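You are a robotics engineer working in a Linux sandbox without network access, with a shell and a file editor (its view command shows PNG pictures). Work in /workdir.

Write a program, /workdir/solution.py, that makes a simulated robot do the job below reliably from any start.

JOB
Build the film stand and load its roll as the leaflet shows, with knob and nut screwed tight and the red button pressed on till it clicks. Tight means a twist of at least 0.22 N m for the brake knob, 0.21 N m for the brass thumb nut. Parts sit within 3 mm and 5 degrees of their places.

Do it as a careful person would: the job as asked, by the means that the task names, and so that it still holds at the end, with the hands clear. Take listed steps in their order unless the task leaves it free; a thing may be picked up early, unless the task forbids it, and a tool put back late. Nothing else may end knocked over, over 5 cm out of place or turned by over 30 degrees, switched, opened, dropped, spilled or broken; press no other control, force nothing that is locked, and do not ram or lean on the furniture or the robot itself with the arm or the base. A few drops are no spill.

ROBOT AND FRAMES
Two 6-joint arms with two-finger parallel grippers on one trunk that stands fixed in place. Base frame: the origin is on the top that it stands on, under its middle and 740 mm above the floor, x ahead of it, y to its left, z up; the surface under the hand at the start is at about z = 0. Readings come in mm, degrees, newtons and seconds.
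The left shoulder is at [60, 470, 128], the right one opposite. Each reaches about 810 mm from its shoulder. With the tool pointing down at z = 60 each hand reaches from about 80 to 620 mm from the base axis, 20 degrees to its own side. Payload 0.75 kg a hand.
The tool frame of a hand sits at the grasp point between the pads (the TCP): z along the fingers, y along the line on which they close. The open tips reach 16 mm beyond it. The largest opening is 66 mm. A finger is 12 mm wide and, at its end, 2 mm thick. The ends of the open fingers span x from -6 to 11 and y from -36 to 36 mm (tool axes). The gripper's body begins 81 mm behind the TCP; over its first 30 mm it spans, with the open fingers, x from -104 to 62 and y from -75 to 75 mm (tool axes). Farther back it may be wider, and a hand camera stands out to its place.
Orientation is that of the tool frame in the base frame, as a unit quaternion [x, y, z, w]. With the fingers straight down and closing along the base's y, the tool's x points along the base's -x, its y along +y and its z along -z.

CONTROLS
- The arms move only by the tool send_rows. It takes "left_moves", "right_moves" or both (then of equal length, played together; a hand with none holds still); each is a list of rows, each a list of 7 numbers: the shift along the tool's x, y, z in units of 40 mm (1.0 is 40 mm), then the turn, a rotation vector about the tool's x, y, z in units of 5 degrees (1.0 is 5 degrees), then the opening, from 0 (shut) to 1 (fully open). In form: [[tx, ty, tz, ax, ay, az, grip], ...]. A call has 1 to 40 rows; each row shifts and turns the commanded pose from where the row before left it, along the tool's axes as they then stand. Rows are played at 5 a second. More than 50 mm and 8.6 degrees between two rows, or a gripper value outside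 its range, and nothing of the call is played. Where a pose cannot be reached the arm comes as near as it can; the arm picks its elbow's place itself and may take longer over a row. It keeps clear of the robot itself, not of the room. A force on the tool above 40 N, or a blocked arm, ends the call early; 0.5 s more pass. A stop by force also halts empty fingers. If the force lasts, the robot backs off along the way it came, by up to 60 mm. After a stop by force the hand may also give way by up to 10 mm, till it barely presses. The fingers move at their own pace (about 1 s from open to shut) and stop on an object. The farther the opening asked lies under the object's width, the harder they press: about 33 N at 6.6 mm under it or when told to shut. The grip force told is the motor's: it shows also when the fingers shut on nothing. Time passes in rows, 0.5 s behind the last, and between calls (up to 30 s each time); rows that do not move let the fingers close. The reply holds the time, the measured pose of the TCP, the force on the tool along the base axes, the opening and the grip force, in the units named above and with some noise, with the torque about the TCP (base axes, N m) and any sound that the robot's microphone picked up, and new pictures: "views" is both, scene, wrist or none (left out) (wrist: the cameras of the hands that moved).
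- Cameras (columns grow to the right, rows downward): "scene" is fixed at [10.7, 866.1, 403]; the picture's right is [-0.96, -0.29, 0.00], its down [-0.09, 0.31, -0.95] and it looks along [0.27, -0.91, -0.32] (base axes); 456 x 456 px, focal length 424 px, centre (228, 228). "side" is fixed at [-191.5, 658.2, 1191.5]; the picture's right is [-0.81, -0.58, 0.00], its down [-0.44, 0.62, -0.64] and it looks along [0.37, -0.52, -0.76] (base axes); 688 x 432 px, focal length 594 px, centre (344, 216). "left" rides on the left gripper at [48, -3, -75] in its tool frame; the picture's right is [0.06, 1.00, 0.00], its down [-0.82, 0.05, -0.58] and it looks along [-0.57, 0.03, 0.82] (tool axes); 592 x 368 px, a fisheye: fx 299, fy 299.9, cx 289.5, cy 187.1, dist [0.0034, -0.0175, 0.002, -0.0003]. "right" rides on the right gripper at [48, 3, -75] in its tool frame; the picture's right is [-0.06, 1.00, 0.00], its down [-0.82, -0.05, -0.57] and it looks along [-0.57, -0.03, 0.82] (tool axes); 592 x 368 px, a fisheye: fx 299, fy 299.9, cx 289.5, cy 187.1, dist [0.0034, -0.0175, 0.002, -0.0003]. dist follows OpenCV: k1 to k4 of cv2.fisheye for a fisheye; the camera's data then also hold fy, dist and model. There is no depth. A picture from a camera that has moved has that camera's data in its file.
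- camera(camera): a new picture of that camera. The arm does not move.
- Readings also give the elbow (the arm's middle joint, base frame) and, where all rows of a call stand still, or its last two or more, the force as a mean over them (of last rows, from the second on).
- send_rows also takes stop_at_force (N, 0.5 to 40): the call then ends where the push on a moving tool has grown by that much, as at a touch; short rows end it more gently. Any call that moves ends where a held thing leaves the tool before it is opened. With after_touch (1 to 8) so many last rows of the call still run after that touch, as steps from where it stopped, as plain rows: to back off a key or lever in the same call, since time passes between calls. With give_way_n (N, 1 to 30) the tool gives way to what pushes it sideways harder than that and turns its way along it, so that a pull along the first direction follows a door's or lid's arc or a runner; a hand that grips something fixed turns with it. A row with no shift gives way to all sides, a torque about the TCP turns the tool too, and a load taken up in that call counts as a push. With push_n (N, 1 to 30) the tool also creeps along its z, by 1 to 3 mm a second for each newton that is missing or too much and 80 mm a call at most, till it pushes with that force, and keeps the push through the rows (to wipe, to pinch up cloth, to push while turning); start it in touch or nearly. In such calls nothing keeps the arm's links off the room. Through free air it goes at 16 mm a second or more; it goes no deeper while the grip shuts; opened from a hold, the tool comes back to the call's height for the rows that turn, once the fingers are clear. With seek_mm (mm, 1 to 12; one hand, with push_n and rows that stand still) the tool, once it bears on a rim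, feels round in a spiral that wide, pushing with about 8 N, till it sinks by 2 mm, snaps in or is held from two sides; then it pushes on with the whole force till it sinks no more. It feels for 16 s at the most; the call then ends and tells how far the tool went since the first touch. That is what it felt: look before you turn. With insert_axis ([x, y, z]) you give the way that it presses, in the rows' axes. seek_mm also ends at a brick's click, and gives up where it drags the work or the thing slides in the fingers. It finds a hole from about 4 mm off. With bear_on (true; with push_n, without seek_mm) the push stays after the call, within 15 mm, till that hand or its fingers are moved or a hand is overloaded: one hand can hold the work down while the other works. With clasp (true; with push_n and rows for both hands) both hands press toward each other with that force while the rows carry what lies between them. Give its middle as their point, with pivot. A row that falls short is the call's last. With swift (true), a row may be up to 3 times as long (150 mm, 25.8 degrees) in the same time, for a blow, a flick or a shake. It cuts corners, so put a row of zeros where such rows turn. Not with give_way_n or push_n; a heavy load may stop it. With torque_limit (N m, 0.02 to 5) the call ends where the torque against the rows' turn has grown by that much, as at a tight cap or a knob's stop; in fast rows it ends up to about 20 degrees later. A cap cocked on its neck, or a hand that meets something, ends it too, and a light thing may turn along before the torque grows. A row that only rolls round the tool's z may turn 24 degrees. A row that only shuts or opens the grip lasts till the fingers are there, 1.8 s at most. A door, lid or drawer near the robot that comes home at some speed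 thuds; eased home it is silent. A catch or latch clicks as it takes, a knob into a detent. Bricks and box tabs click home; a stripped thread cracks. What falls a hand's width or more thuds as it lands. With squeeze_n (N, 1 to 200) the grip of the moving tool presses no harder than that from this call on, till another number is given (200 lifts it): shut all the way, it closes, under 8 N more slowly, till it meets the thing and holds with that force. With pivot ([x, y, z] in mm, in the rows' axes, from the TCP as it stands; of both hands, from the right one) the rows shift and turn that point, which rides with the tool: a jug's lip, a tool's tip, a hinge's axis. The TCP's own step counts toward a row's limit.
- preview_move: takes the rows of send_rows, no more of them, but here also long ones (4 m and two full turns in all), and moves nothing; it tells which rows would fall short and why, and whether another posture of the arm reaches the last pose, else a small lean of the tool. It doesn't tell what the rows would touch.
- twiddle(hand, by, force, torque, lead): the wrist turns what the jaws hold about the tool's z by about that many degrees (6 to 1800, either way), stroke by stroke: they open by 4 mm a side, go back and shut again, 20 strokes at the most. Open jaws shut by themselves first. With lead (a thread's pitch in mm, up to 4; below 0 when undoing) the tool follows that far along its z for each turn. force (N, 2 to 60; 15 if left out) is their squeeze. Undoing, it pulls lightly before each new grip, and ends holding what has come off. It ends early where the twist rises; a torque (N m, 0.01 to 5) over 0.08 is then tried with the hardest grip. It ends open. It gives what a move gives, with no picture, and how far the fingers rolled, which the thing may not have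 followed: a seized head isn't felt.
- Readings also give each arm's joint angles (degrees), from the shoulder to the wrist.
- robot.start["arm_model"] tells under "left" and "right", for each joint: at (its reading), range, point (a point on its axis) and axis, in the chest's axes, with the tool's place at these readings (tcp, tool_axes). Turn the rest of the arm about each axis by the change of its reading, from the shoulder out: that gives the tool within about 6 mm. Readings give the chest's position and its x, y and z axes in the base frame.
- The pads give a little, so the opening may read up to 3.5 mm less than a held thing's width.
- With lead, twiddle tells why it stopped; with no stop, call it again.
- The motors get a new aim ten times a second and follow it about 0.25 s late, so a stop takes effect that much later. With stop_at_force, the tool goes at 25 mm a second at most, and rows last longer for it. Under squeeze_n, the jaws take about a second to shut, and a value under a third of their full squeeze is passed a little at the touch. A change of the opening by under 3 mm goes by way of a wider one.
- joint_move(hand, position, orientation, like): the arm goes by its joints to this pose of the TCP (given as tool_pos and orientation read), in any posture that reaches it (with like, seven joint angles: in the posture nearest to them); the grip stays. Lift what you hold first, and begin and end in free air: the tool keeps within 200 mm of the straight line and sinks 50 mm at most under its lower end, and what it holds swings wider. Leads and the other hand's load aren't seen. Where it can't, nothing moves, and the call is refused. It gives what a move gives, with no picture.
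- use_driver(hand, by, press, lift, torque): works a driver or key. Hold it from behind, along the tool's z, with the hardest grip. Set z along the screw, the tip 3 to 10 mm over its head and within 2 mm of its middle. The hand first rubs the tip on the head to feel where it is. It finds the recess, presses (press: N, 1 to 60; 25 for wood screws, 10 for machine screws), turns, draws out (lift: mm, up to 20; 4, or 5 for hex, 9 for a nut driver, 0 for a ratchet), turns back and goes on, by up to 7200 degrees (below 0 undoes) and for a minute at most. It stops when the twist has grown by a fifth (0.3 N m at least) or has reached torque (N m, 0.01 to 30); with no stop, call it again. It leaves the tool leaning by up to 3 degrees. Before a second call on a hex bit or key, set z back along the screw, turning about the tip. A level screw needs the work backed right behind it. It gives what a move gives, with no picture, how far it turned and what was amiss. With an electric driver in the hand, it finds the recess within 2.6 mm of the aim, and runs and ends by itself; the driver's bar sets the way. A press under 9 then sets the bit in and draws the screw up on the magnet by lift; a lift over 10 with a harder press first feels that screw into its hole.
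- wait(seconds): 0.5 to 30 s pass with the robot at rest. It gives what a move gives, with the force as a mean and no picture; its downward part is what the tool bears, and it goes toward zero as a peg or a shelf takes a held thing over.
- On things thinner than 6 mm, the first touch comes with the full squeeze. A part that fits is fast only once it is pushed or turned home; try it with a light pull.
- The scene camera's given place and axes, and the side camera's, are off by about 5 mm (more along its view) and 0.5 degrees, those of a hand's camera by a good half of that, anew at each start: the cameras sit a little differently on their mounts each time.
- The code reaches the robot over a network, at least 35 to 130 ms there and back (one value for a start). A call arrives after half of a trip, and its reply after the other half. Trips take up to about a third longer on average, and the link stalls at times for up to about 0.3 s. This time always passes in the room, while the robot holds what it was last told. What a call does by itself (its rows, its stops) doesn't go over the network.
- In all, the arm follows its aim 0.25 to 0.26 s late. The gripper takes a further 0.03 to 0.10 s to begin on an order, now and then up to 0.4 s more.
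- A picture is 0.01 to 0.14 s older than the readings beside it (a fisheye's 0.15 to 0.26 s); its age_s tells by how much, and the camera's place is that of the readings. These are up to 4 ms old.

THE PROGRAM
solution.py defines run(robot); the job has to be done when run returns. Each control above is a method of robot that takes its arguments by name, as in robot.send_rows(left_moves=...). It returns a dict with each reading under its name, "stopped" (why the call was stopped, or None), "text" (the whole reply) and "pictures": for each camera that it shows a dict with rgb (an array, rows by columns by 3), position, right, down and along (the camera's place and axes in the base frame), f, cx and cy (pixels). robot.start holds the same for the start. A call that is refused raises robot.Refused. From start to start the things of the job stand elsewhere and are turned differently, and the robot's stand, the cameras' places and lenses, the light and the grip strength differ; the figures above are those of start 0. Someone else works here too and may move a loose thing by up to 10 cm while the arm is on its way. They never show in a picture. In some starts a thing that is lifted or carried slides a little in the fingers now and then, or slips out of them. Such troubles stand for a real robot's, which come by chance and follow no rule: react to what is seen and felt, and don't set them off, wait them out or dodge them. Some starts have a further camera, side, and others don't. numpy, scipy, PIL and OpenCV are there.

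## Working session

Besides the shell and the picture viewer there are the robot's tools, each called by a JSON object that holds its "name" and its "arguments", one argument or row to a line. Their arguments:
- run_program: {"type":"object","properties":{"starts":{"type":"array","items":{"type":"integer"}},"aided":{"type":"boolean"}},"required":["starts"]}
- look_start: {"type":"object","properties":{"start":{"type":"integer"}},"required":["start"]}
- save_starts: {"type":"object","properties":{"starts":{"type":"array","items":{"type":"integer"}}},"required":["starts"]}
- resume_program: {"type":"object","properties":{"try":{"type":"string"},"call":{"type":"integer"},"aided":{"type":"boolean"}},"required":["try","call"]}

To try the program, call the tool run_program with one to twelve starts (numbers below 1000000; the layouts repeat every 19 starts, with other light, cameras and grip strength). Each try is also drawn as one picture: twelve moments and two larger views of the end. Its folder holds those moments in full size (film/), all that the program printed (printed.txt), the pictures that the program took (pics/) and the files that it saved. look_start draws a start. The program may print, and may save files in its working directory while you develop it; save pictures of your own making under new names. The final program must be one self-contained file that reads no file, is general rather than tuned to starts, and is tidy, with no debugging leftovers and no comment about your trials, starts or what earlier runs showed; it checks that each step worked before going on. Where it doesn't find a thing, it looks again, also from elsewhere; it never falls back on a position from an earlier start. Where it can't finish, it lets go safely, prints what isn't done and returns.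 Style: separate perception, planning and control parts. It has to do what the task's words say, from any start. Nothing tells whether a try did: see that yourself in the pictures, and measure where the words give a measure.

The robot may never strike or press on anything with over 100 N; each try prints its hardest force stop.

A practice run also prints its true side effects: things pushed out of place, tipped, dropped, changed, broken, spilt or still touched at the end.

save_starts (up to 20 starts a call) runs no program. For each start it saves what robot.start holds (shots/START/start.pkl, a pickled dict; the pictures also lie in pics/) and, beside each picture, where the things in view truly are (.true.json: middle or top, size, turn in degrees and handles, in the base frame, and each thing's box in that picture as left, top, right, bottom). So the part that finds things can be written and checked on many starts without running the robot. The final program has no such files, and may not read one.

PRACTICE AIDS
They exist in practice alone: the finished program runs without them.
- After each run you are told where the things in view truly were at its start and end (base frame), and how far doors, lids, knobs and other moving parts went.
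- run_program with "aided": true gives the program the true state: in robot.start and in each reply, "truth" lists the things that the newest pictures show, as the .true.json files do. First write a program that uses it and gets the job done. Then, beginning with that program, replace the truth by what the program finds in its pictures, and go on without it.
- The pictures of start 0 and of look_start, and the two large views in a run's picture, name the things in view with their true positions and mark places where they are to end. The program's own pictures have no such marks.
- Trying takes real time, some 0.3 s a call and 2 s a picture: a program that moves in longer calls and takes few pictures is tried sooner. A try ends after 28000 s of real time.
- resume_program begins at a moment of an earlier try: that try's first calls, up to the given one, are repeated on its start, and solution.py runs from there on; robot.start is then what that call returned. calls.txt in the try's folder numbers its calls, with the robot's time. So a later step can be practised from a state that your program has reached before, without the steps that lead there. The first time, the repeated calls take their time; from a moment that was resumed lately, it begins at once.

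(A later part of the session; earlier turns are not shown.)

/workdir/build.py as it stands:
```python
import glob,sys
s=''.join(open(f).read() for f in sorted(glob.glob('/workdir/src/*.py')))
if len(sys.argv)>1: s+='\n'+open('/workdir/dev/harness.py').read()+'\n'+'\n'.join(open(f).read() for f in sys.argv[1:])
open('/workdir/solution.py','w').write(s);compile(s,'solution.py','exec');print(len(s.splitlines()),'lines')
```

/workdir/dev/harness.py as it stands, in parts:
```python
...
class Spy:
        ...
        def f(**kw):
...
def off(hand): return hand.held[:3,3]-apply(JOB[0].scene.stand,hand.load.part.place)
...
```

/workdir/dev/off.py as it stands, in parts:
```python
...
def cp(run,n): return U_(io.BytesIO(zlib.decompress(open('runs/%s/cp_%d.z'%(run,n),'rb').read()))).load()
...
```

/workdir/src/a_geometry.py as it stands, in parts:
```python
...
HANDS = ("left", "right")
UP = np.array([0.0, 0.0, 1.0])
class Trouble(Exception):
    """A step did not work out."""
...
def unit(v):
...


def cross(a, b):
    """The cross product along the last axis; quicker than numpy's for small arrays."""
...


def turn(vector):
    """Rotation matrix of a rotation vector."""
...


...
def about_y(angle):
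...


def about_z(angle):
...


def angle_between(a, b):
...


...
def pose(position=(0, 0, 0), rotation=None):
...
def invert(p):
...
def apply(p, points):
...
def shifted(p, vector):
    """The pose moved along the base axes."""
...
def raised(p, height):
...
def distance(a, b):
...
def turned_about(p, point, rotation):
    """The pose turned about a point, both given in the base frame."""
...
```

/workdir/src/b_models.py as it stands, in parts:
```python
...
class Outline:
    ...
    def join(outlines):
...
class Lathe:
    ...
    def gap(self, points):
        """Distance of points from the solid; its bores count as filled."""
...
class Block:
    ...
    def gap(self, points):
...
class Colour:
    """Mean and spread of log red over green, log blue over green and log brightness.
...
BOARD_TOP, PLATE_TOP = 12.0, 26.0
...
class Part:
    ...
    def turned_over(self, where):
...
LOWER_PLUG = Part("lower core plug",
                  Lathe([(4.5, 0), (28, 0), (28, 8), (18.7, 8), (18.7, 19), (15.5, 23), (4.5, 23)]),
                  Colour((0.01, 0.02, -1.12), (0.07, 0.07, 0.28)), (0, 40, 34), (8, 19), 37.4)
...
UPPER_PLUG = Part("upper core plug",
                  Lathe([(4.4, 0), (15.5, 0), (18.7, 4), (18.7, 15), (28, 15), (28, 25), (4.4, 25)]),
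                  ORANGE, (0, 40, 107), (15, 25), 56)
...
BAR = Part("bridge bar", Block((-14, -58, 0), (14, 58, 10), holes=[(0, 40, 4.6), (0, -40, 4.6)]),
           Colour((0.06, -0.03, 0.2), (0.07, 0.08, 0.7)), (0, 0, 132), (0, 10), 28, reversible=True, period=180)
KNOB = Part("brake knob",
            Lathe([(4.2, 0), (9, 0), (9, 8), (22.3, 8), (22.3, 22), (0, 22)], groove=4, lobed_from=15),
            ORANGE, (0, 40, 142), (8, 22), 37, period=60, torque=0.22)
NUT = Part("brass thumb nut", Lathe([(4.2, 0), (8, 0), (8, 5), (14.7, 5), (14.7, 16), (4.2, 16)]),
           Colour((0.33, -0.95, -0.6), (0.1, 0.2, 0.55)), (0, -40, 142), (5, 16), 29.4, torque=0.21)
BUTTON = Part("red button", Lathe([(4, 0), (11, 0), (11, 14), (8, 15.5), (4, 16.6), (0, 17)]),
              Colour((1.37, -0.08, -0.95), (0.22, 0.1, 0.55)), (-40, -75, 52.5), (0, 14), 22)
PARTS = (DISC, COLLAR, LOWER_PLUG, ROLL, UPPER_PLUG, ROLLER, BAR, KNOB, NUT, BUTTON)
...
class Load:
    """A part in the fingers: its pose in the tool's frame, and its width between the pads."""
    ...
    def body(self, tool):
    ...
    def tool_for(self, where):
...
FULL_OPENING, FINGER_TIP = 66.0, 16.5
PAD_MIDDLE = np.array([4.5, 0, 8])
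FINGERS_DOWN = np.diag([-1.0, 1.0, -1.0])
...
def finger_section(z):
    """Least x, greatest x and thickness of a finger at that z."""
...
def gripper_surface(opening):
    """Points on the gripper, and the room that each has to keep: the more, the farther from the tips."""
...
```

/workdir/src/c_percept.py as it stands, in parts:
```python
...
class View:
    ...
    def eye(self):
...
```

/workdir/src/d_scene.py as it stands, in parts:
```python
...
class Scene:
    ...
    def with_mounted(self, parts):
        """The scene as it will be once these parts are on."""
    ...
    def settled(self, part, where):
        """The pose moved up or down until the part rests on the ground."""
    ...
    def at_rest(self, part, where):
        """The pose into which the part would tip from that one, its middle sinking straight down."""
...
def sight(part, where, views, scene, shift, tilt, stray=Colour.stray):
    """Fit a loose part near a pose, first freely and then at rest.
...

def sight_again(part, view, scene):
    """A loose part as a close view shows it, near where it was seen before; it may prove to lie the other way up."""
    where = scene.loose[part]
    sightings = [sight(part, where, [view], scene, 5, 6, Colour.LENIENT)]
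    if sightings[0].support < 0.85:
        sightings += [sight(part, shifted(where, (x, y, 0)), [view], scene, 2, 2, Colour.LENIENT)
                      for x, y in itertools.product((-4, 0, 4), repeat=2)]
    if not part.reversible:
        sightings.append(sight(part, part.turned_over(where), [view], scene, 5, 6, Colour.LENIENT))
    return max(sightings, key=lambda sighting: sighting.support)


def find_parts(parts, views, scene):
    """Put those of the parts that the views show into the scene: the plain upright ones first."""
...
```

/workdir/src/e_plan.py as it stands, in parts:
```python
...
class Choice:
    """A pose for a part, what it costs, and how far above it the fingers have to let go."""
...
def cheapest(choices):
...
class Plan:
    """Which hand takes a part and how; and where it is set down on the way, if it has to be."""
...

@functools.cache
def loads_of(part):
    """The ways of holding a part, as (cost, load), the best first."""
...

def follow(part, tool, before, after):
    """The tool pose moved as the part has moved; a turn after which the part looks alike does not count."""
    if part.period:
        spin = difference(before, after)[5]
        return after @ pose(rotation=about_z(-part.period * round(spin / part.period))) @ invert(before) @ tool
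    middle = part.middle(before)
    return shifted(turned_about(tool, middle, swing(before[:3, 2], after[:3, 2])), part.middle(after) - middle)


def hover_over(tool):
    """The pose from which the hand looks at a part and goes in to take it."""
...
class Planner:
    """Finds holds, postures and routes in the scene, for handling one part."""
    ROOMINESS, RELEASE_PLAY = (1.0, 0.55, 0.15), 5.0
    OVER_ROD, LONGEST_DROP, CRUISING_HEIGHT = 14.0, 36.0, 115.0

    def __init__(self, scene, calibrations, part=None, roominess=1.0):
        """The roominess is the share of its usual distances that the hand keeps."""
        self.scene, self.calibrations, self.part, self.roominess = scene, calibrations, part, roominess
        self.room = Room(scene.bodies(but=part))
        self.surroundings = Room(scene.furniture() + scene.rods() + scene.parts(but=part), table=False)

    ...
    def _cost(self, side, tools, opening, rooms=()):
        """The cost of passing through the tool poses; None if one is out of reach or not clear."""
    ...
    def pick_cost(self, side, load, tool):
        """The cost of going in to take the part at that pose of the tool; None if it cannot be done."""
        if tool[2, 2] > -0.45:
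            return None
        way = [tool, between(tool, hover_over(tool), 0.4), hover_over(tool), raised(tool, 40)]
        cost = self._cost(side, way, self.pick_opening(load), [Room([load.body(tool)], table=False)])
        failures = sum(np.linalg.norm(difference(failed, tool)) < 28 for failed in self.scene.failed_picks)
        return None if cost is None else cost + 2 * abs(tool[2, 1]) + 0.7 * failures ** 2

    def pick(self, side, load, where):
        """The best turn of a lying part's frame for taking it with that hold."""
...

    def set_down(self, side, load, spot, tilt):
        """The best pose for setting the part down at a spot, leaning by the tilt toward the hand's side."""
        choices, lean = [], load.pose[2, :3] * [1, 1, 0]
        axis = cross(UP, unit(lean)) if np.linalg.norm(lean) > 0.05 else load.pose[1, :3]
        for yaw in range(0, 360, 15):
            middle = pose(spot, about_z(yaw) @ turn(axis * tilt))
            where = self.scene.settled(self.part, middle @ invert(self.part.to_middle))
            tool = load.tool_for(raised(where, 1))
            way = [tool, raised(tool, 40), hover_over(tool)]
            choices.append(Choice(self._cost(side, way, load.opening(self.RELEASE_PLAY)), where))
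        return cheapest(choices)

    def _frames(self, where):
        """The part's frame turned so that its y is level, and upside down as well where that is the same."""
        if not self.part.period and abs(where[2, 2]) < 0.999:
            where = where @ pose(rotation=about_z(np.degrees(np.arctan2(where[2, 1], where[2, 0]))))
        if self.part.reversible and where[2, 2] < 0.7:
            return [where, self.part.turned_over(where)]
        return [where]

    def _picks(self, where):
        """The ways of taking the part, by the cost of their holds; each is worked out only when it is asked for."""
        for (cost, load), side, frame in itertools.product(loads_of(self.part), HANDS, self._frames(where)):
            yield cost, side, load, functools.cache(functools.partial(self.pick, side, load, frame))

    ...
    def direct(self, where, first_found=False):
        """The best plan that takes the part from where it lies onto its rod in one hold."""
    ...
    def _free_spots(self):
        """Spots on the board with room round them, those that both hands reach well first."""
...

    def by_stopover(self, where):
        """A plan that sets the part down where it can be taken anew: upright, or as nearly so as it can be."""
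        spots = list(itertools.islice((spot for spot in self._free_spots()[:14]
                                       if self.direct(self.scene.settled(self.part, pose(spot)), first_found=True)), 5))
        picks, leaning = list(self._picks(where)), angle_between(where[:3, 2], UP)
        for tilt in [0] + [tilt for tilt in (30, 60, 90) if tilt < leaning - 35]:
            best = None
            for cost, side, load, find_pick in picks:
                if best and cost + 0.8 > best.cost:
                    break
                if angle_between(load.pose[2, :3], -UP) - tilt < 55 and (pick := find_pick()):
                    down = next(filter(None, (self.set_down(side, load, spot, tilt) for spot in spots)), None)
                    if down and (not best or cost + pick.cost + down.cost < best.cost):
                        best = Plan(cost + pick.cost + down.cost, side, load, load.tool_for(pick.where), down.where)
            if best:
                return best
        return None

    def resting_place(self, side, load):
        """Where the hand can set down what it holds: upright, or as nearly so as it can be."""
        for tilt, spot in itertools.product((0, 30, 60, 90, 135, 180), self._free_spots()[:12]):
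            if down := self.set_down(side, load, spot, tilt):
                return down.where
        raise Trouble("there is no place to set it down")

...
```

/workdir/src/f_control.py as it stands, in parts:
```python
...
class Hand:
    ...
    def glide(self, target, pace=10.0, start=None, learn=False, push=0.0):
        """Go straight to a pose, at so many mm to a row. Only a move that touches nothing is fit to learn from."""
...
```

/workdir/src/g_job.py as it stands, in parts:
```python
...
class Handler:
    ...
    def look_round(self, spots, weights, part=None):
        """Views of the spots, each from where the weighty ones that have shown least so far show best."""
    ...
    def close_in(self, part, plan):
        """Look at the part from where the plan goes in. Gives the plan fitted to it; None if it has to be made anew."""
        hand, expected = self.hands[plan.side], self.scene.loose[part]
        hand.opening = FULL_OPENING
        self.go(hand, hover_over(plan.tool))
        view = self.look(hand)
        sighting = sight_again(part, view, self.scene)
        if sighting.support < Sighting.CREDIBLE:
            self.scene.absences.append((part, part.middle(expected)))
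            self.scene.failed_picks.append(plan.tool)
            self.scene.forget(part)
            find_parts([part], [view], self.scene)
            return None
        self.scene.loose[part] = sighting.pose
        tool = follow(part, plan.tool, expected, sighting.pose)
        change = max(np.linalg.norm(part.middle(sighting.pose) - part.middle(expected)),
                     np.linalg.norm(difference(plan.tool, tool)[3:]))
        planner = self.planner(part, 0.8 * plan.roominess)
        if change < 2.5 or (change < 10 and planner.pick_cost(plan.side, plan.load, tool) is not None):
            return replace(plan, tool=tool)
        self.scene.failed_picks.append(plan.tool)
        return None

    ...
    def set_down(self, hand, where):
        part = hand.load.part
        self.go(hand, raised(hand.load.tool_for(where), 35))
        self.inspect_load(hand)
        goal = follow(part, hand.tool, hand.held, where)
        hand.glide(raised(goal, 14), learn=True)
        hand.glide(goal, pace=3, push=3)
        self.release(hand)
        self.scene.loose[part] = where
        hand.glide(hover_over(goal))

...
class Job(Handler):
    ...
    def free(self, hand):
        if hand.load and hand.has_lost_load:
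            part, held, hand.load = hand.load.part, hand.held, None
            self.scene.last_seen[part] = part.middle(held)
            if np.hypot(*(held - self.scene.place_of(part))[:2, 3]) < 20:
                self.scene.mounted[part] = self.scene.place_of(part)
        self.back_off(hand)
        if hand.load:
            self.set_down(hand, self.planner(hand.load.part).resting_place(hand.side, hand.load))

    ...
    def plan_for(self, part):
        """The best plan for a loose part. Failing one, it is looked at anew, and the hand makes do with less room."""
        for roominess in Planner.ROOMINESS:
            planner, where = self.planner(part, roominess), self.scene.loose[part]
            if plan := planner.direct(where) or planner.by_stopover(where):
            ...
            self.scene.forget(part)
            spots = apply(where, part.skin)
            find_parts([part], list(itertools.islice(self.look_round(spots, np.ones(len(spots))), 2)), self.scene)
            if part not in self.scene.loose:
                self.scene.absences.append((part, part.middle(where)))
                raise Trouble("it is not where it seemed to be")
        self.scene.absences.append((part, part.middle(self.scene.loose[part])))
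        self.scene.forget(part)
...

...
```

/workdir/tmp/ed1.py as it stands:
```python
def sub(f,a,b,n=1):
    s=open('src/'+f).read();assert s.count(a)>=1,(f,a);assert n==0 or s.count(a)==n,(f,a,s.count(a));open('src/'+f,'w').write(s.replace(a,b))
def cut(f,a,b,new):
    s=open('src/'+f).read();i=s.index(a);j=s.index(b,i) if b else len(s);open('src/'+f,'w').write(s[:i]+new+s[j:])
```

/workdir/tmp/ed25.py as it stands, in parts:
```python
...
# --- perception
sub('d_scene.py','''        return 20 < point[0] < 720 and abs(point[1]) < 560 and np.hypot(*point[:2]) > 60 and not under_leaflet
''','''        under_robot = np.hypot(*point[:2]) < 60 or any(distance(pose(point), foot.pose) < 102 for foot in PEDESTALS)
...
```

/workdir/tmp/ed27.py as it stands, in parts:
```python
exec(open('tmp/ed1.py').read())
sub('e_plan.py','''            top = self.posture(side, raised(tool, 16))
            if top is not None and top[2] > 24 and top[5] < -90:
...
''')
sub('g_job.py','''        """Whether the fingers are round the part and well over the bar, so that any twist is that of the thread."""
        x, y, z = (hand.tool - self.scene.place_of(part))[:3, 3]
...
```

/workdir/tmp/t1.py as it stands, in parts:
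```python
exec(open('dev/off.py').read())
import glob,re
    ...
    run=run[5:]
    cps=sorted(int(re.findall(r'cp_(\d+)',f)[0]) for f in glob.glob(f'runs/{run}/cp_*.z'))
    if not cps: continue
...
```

```bash
cd /workdir && cp -r src bak/src_10 && cat > tmp/ed28.py <<'E'
exec(open('tmp/ed1.py').read())
cut('e_plan.py','@functools.cache\ndef loads_of(part):','def follow(part, tool, before, after):','''def holds_of(part, for_stopover):
    """Where the pads take a part: a frame whose y runs from pad to pad, a band along its z, the width, and a cost.

    Just to turn it over, the lower plug is also taken by its flange, and the bar by its flat sides.
    """
    yield pose(rotation=about_z(90 if part is BAR else 0)), part.band, part.width, 0.0
    if part is KNOB:
        yield pose(rotation=about_z(30)), part.band, 43.0, 1.0
    if part is LOWER_PLUG and for_stopover:
        yield pose(), (0, 8), 56.0, 1.0
    if part is BAR and for_stopover:
        yield pose((-14, 0, 5), about_y(90) @ about_z(90)), (10, 28), 10.0, 1.0


@functools.cache
def loads_of(part, for_stopover):
    """The ways of holding a part, as (cost, load), the best first."""
    pitches = (0, 12, 24, 36, 48, 60, 75, 90) + (() if part.reversible else (105, 120, 132, 144, 156, 168, 180))
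    found = []
    for frame, (low, high), width, cost in holds_of(part, for_stopover):
        line = apply(frame, UP * np.arange(low + 0.25, high, 0.5)[:, None])
        middle = apply(invert(frame), UP * part.height / 2)[2]
        for pitch, height in itertools.product(sorted({sign * pitch for pitch in pitches for sign in (1, -1)}),
                                               np.arange(low - 6, high + 6, max(1.5, (high - low) / 8))):
            tool = frame @ pose(UP * height, about_y(-pitch) @ FINGERS_DOWN) @ pose(-PAD_MIDDLE)
            load = Load(part, invert(tool), width)
            x, _, z = apply(load.pose, line).T
            back, front, _ = finger_section(z)
            contact = 0.5 * ((z < FINGER_TIP - 0.5) & (z > -20) & (x > back) & (x < front)).sum()
            gripper, _ = gripper_surface(2 + (2 * part.radius if part.period else width))
            if contact > 4.5 and load.body(np.eye(4)).gap(gripper).min() > 0.9:
                lever = abs(height - middle) * (0.01 + abs(np.sin(np.radians(pitch))) / 40)
                found.append((cost + 8 / contact + lever + abs(pitch) / 30, load))
    return sorted(found, key=lambda entry: entry[0])


''')
sub('e_plan.py','''    def _picks(self, where):
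        """The ways of taking the part, by the cost of their holds; each is worked out only when it is asked for."""
        for (cost, load), side, frame in itertools.product(loads_of(self.part), HANDS, self._frames(where)):
''','''    def _picks(self, where, for_stopover=False):
        """The ways of taking the part, by the cost of their holds; each is worked out only when it is asked for."""
        loads = loads_of(self.part, for_stopover)
        for (cost, load), side, frame in itertools.product(loads, HANDS, self._frames(where)):
''')
cut('e_plan.py','    def by_stopover(self, where):','    def resting_place(','''    def by_stopover(self, where):
        """A plan that sets the part down where it can be taken anew: upright, more nearly so, or else just as it lies."""
        elsewhere = (spot for spot in self._free_spots()[:14] if distance(pose(spot), where) > 45)
        spots = list(itertools.islice((spot for spot in elsewhere
                                       if self.direct(self.scene.settled(self.part, pose(spot)), first_found=True)), 5))
        picks, leaning = list(self._picks(where, for_stopover=True)), angle_between(where[:3, 2], UP)
        for tilt in [0] + [tilt for tilt in (30, 60, 90) if tilt < leaning - 25] + [leaning] * (leaning > 25):
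            best = None
            for cost, side, load, find_pick in picks:
                if best and cost + 0.8 > best.cost:
                    break
                if angle_between(load.pose[2, :3], -UP) - tilt < 55 and (pick := find_pick()):
                    down = next(filter(None, (self.set_down(side, load, spot, tilt) for spot in spots)), None)
                    if down and (not best or cost + pick.cost + down.cost < best.cost):
                        best = Plan(cost + pick.cost + down.cost, side, load, load.tool_for(pick.where), down.where)
            if best:
                return best
        return None

''')
sub('d_scene.py','''def sight_again(part, view, scene):
    """A loose part as a close view shows it, near where it was seen before; it may prove to lie the other way up."""
    where = scene.loose[part]
    sightings = [sight(part, where, [view], scene, 5, 6, Colour.LENIENT)]
    if sightings[0].support < 0.85:
        sightings += [sight(part, shifted(where, (x, y, 0)), [view], scene, 2, 2, Colour.LENIENT)
                      for x, y in itertools.product((-4, 0, 4), repeat=2)]
    if not part.reversible:
        sightings.append(sight(part, part.turned_over(where), [view], scene, 5, 6, Colour.LENIENT))
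''','''def sight_again(part, views, scene):
    """A loose part as close views show it, near where it was seen before; it may prove to lie the other way up."""
    where = scene.loose[part]
    sightings = [sight(part, where, views, scene, 5, 6, Colour.LENIENT)]
    if sightings[0].support < 0.85:
        sightings += [sight(part, shifted(where, (x, y, 0)), views, scene, 2, 2, Colour.LENIENT)
                      for x, y in itertools.product((-4, 0, 4), repeat=2)]
    if not part.reversible:
        sightings.append(sight(part, part.turned_over(where), views, scene, 5, 6, Colour.LENIENT))
''')
sub('g_job.py','sight_again(part, view, self.scene)','sight_again(part, [view], self.scene)')
sub('g_job.py','''            find_parts([part], list(itertools.islice(self.look_round(spots, np.ones(len(spots))), 2)), self.scene)
            if part not in self.scene.loose:
                self.scene.absences.append((part, part.middle(where)))
                raise Trouble("it is not where it seemed to be")
''','''            views = list(itertools.islice(self.look_round(spots, np.ones(len(spots))), 2))
            find_parts([part], views, self.scene)
            if part not in self.scene.loose:
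                self.scene.absences.append((part, part.middle(where)))
                raise Trouble("it is not where it seemed to be")
            self.scene.loose[part] = sight_again(part, views, self.scene).pose
''')
sub('g_job.py','[:2, 3]) < 20:','[:2, 3]) < 45:')
E
python3 tmp/ed28.py; awk 'length>120 {print FILENAME": "FNR}' src/*.py
cat > tmp/t7.py <<'E'
exec(open('dev/off.py').read())
def hold_(l): return 'b%.0f w%.0f'%(angle_between(l.pose[2,:3],-UP),l.width)
def chain(job,part,where,tag):
    sc=job.scene;o=[];t0=time.time();sc.failed_picks=[]
    for _ in range(5):
        sc.loose[part]=where;plan=None
        for r in Planner.ROOMINESS:
            P=Planner(sc,job.vision.calibrations,part,r)
            if plan:=P.direct(where) or P.by_stopover(where): break
        o.append('t%.0f'%angle_between(where[:3,2],UP))
        if not plan: o.append('NO PLAN');break
        o.append('[%s %s r%.2f lean %.0f]'%(plan.side[0],hold_(plan.load),r,angle_between(plan.tool[:3,2],-UP)))
        if plan.stopover is None: break
        o.append('down t%.0f at %s ->'%(angle_between(plan.stopover[:3,2],UP),plan.stopover[:2,3].round()))
        where=sc.at_rest(part,plan.stopover)
    print(tag,part.name,' '.join(o),'%.0fs'%(time.time()-t0),flush=True)
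def last_cp(run,n): return cp(run,max(k for k in (int(f.split('cp_')[1][:-2]) for f in glob.glob(f'runs/{run}/cp_*')) if k<=n))
if sys.argv[1]=='a':
    for run,n,part in (('040_start199',117,LOWER_PLUG),('040_start190',380,NUT)):
        job=cp(run,n);chain(job,part,job.scene.loose[part],run)
    job=cp('040_start202',356);chain(job,BAR,job.scene.settled(BAR,pose((133,-47,14),about_z(113)@about_y(90))@invert(BAR.to_middle)),'202')
    job=cp('040_start202',356);chain(job,BAR,job.scene.settled(BAR,pose((133,-47,14),about_z(23)@about_y(90))@invert(BAR.to_middle)),'202')
else:
    job=cp('040_start199',117);full=job.scene
    for part in (UPPER_PLUG,KNOB,NUT,BUTTON,LOWER_PLUG):
        for tilt in (180,125):
            job.scene=full.with_mounted(PARTS[:PARTS.index(part)])
            w=job.scene.at_rest(part,pose((260,160,40),about_z(40)@about_y(tilt))@invert(part.to_middle));chain(job,part,w,'open')
E
(timeout 500 python3 tmp/t7.py b > tmp/t7b.txt 2>&1 &); timeout 400 python3 tmp/t7.py a; cat tmp/t7b.txt
```

```text
src/e_plan.py: 248
040_start199 lower core plug t180 [l b120 w56 r1.00 lean 60] down t90 at [207.  -3.] -> t180 [l b132 w56 r1.00 lean 48] down t90 at [225.  69.] -> t180 [r b132 w56 r1.00 lean 48] down t90 at [207.  -3.] -> t180 [l b132 w56 r1.00 lean 48] down t90 at [225.  69.] -> t180 [r b132 w56 r1.00 lean 48] down t90 at [207.  -3.] -> 44s
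040_start190 brass thumb nut t180 [r b120 w29 r1.00 lean 60] down t90 at [263.   5.] -> t90 [r b90 w29 r1.00 lean 0] 25s
202 bridge bar t90 [r b90 w10 r1.00 lean 0] down t60 at [268. 138.] -> t0 [l b24 w28 r1.00 lean 24] 2s
202 bridge bar t90 [l b90 w10 r1.00 lean 0] down t60 at [266. 139.] -> t0 [l b24 w28 r1.00 lean 24] 1s
open upper core plug t180 [l b132 w56 r1.00 lean 48] down t90 at [206.  -3.] -> t50 [l b36 w56 r1.00 lean 14] 28s
open upper core plug t180 [l b132 w56 r1.00 lean 48] down t90 at [206.  -3.] -> t50 [l b36 w56 r1.00 lean 14] 27s
open brake knob t180 [l b132 w37 r1.00 lean 48] down t90 at [206.   3.] -> t90 [l b75 w37 r1.00 lean 15] 10s
```

```bash
cd /workdir && cat tmp/t7b.txt; cat > tmp/ed29.py <<'E'
exec(open('tmp/ed1.py').read())
sub('e_plan.py','''"""A plan that sets the part down where it can be taken anew: upright, more nearly so, or else just as it lies."""''','''"""A plan that sets the part down where it can be taken anew: upright, more nearly so, or else as it lies."""''')
sub('e_plan.py','-UP) - tilt < 55 and','-UP) - tilt < self.MOST_LEAN and')
sub('e_plan.py','''            if best:
                return best
        return None

    def resting_place''','''            if best and (tilt in (0, leaning)
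                         or angle_between(self.scene.at_rest(self.part, best.stopover)[:3, 2], UP) < leaning - 25):
                return best
        return None

    def resting_place''')
sub('e_plan.py','        if tool[2, 2] > -0.45:\n','        if angle_between(tool[:3, 2], -UP) > self.MOST_LEAN:\n')
sub('e_plan.py','ROOMINESS, RELEASE_PLAY = (1.0, 0.55, 0.15), 5.0','ROOMINESS, RELEASE_PLAY, MOST_LEAN = (1.0, 0.55, 0.15), 5.0, 63.0')
sub('g_job.py','''        self.scene.loose[part] = where
        hand.glide(hover_over(goal))''','''        self.scene.loose[part] = self.scene.at_rest(part, where)
        hand.glide(hover_over(goal))''')
E
python3 tmp/ed29.py; awk 'length>120 {print FILENAME": "FNR}' src/*.py; pkill -f t7.py; (timeout 500 python3 tmp/t7.py b > tmp/t7b.txt 2>&1 &); timeout 400 python3 tmp/t7.py a; sleep 100; cat tmp/t7b.txt
```

```text
open upper core plug t180 [l b132 w56 r1.00 lean 48] down t90 at [206.  -3.] -> t50 [l b36 w56 r1.00 lean 14] 28s
open upper core plug t180 [l b132 w56 r1.00 lean 48] down t90 at [206.  -3.] -> t50 [l b36 w56 r1.00 lean 14] 27s
open brake knob t180 [l b132 w37 r1.00 lean 48] down t90 at [206.   3.] -> t90 [l b75 w37 r1.00 lean 15] 10s
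open brake knob t180 [l b132 w37 r1.00 lean 48] down t90 at [206.   3.] -> t90 [l b75 w37 r1.00 lean 15] 11s
040_start199 lower core plug t180 [l b156 w56 r1.00 lean 24] down t180 at [217.   3.] -> t180 [l b144 w56 r1.00 lean 36] down t180 at [216.  61.] -> t180 [l b144 w56 r1.00 lean 36] down t180 at [217.   3.] -> t180 [l b144 w56 r1.00 lean 36] down t180 at [216.  61.] -> t180 [l b144 w56 r1.00 lean 36] down t180 at [217.   3.] -> 48s
040_start190 brass thumb nut t180 [r b120 w29 r1.00 lean 60] down t90 at [263.   5.] -> t90 [r b90 w29 r1.00 lean 0] 29s
202 bridge bar t90 [l b90 w10 r1.00 lean 12] down t30 at [267. 141.] -> t0 [l b24 w28 r1.00 lean 24] 2s
202 bridge bar t90 [l b90 w10 r1.00 lean 0] down t30 at [267. 141.] -> t0 [l b24 w28 r1.00 lean 24] 2s
open upper core plug t180 [l b132 w56 r1.00 lean 48] down t90 at [206.  -3.] -> t50 [l b36 w56 r1.00 lean 14] 29s
open upper core plug t180 [l b132 w56 r1.00 lean 48] down t90 at [206.  -3.] -> t50 [l b36 w56 r1.00 lean 14] 29s
open brake knob t180 [l b132 w37 r1.00 lean 48] down t90 at [206.   3.] -> t90 [l b75 w37 r1.00 lean 15] 12s
open brake knob t180 [l b132 w37 r1.00 lean 48] down t90 at [206.   3.] -> t90 [l b75 w37 r1.00 lean 15] 13s
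open brass thumb nut t180 [l b120 w29 r1.00 lean 60] down t90 at [210.  -1.] -> t90 [l b90 w29 r1.00 lean 0] 24s
open brass thumb nut t180 [l b120 w29 r1.00 lean 60] down t90 at [210.  -1.] -> t90 [l b90 w29 r1.00 lean 0] 23s
```

```bash
cd /workdir; cat tmp/t7b.txt; python3 build.py
```

```text
open upper core plug t180 [l b132 w56 r1.00 lean 48] down t90 at [206.  -3.] -> t50 [l b36 w56 r1.00 lean 14] 29s
open upper core plug t180 [l b132 w56 r1.00 lean 48] down t90 at [206.  -3.] -> t50 [l b36 w56 r1.00 lean 14] 29s
open brake knob t180 [l b132 w37 r1.00 lean 48] down t90 at [206.   3.] -> t90 [l b75 w37 r1.00 lean 15] 12s
open brake knob t180 [l b132 w37 r1.00 lean 48] down t90 at [206.   3.] -> t90 [l b75 w37 r1.00 lean 15] 13s
open brass thumb nut t180 [l b120 w29 r1.00 lean 60] down t90 at [210.  -1.] -> t90 [l b90 w29 r1.00 lean 0] 24s
open brass thumb nut t180 [l b120 w29 r1.00 lean 60] down t90 at [210.  -1.] -> t90 [l b90 w29 r1.00 lean 0] 23s
open red button t180 [l b120 w22 r1.00 lean 60] down t90 at [210.  -1.] -> t90 [l b75 w22 r1.00 lean 15] down t90 at [220. -63.] -> t90 [r b75 w22 r1.00 lean 15] 76s
open red button t165 [l b120 w22 r1.00 lean 45] down t90 at [210.  -1.] -> t90 [l b75 w22 r1.00 lean 15] down t90 at [220. -63.] -> t90 [r b75 w22 r1.00 lean 15] 83s
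open lower core plug t180 [l b144 w56 r1.00 lean 36] down t180 at [217.   3.] -> t180 [l b144 w56 r1.00 lean 36] down t180 at [216.  61.] -> t180 [l b144 w56 r1.00 lean 36] down t180 at [217.   3.] -> t180 [l b144 w56 r1.00 lean 36] down t180 at [216.  61.] -> t180 [l b144 w56 r1.00 lean 36] down t180 at [217.   3.] -> 58s
open lower core plug t180 [l b144 w56 r1.00 lean 36] down t180 at [217.   3.] -> t180 [l b144 w56 r1.00 lean 36] down t180 at [216.  61.] -> t180 [l b144 w56 r1.00 lean 36] down t180 at [217.   3.] -> t180 [l b144 w56 r1.00 lean 36] down t180 at [216.  61.] -> t180 [l b144 w56 r1.00 lean 36] down t180 at [217.   3.] -> 53s
2379 lines
```

```bash
cd /workdir && cat > tmp/ed30.py <<'E'
exec(open('tmp/ed1.py').read())
cut('e_plan.py','    def set_down(self, side, load, spot, tilt):','    def _frames(','''    def set_down(self, side, load, spot, tilt):
        """The best pose for setting the part down at a spot, leaning by the tilt toward the hand's side.

        A leaning part may be let go a little above the board, where the gripper cannot come lower.
        """
        lean, opening = load.pose[2, :3] * [1, 1, 0], load.opening(self.RELEASE_PLAY)
        axis = cross(UP, unit(lean)) if np.linalg.norm(lean) > 0.05 else load.pose[1, :3]
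        leaning = self.scene.settled(self.part, pose(spot, turn(axis * tilt)) @ invert(self.part.to_middle))
        points, needed = gripper_surface(opening)
        drop = max(0, (BOARD_TOP + needed * self.roominess - apply(load.tool_for(leaning), points)[:, 2]).max())
        if drop > (self.LONGEST_DROP * 0.7 if tilt else 1):
            return None
        choices = []
        for yaw in range(0, 360, 15):
            where = raised(turned_about(leaning, spot, about_z(yaw)), drop)
            tool = load.tool_for(raised(where, 1))
            cost = self._cost(side, [tool, raised(tool, 40), hover_over(tool)], opening)
            choices.append(Choice(cost and cost + drop / 20, where))
        return cheapest(choices)

''')
E
python3 tmp/ed30.py; awk 'length>120 {print FILENAME": "FNR}' src/*.py; sed -i "s/plan.stopover\[:2,3\].round()/'%s drop %.0f'%(plan.stopover[:2,3].round(),(plan.stopover-sc.settled(part,plan.stopover))[2,3])/" tmp/t7.py; (timeout 200 python3 tmp/t7.py b > tmp/t7b.txt 2>&1 &); timeout 200 python3 tmp/t7.py a; sleep 60; cat tmp/t7b.txt
```

```text
040_start199 lower core plug t180 [l b156 w56 r1.00 lean 24] down t180 at [217.   3.] drop 0 -> t180 [l b144 w56 r1.00 lean 36] down t180 at [216.  61.] drop 0 -> t180 [l b144 w56 r1.00 lean 36] down t180 at [217.   3.] drop 0 -> t180 [l b144 w56 r1.00 lean 36] down t180 at [216.  61.] drop 0 -> t180 [l b144 w56 r1.00 lean 36] down t180 at [217.   3.] drop 0 -> 47s
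040_start190 brass thumb nut t180 [r b120 w29 r1.00 lean 60] down t90 at [263.   5.] drop 0 -> t90 [r b90 w29 r1.00 lean 0] 29s
202 bridge bar t90 [l b90 w10 r1.00 lean 12] down t30 at [268. 140.] drop 8 -> t0 [l b24 w28 r1.00 lean 24] 3s
202 bridge bar t90 [r b90 w10 r1.00 lean 12] down t30 at [ 270. -149.] drop 8 -> t0 [r b24 w28 r1.00 lean 24] 2s
open upper core plug t180 [l b132 w56 r1.00 lean 48] down t90 at [206.  -3.] drop 0 -> t50 [l b36 w56 r1.00 lean 14] 31s
open upper core plug t180 [l b132 w56 r1.00 lean 48] down t90 at [206.  -3.] drop 0 -> t50 [l b36 w56 r1.00 lean 14] 30s
open brake knob t180 [l b132 w37 r1.00 lean 48] down t90 at [206.   3.] drop 0 -> t90 [l b75 w37 r1.00 lean 15] 11s
open brake knob t180 [l b132 w37 r1.00 lean 48] down t90 at [206.   3.] drop 0 -> t90 [l b75 w37 r1.00 lean 15] 12s
open brass thumb nut t180 [l b120 w29 r1.00 lean 60] down t90 at [210.  -1.] drop 0 -> t90 [l b90 w29 r1.00 lean 0] 23s
open brass thumb nut t180 [l b120 w29 r1.00 lean 60] down t90 at [210.  -1.] drop 0 -> t90 [l b90 w29 r1.00 lean 0] 22s
```

```bash
cd /workdir && pkill -f t7.py; cat > tmp/t8.py <<'E'
exec(open('tmp/t7.py').read().split("if sys.argv[1]")[0])
job=cp('040_start199',117);sc=job.scene;part=LOWER_PLUG
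where=sc.at_rest(part,pose((216,61,40),about_y(180))@invert(part.to_middle));sc.loose[part]=where
P=Planner(sc,job.vision.calibrations,part)
spots=P._free_spots()[:14];print(np.array(spots)[:,:2].round().tolist())
for cost,side,load,fp in P._picks(where,True):
    b=np.degrees(np.arctan2(load.pose[0,2],-load.pose[2,2]))
    if 100<abs(b)<125 and (p:=fp()):
        lean=load.pose[2,:3]*[1,1,0];axis=cross(UP,unit(lean));o=[]
        for tilt in (60,68):
            leaning=sc.settled(part,pose(spots[0],turn(axis*tilt))@invert(part.to_middle));pts,need=gripper_surface(66)
            drop=(BOARD_TOP+need-apply(load.tool_for(leaning),pts)[:,2]).max()
            d=[P.set_down(side,load,s,tilt) for s in spots[:6]]
            o.append((tilt,round(drop),[None if x is None else round(x.cost,1) for x in d],angle_between(sc.at_rest(part,leaning)[:3,2],UP)))
        print(side,'b%.0f'%b,load.width,'h%.0f'%apply(invert(load.pose),PAD_MIDDLE)[2],'%.1f'%p.cost,o)
E
timeout 200 python3 tmp/t8.py
```

```text
[[217.0, 3.0], [216.0, 61.0], [216.0, 119.0], [269.0, -170.0], [219.0, -200.0], [319.0, -170.0], [269.0, -228.0], [340.0, 178.0], [369.0, -169.0], [319.0, -228.0], [315.0, 236.0], [270.0, -286.0], [365.0, 236.0], [289.0, 294.0]]
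right b120 56.0 h-3 4.0 [(60, 33, [None, None, None, None, None, None], 0.0), (68, 12, [np.float64(2.3), None, np.float64(2.0), np.float64(1.1), np.float64(0.7), np.float64(1.4)], 68.0)]
```

```bash
cd /workdir; ls; ls src; wc -l src/*.py; grep -n "LONGEST_DROP" src/*.py
```

```text
bak
build.py
data
dev
kin0.py
pics
runs
shots
solution.py
src
start0
tmp
tools_m.py
a_geometry.py
b_models.py
c_percept.py
d_scene.py
e_plan.py
f_control.py
g_job.py
   117 src/a_geometry.py
   474 src/b_models.py
   304 src/c_percept.py
   450 src/d_scene.py
   354 src/e_plan.py
   193 src/f_control.py
   495 src/g_job.py
  2387 total
src/e_plan.py:122:    OVER_ROD, LONGEST_DROP, CRUISING_HEIGHT = 14.0, 36.0, 115.0
src/e_plan.py:185:            drops = np.arange(0, self.LONGEST_DROP + 1, 3) if self.part in SLIDING_PARTS else [rest_height(self.part)]
src/e_plan.py:203:        if drop > (self.LONGEST_DROP * 0.7 if tilt else 1):
```

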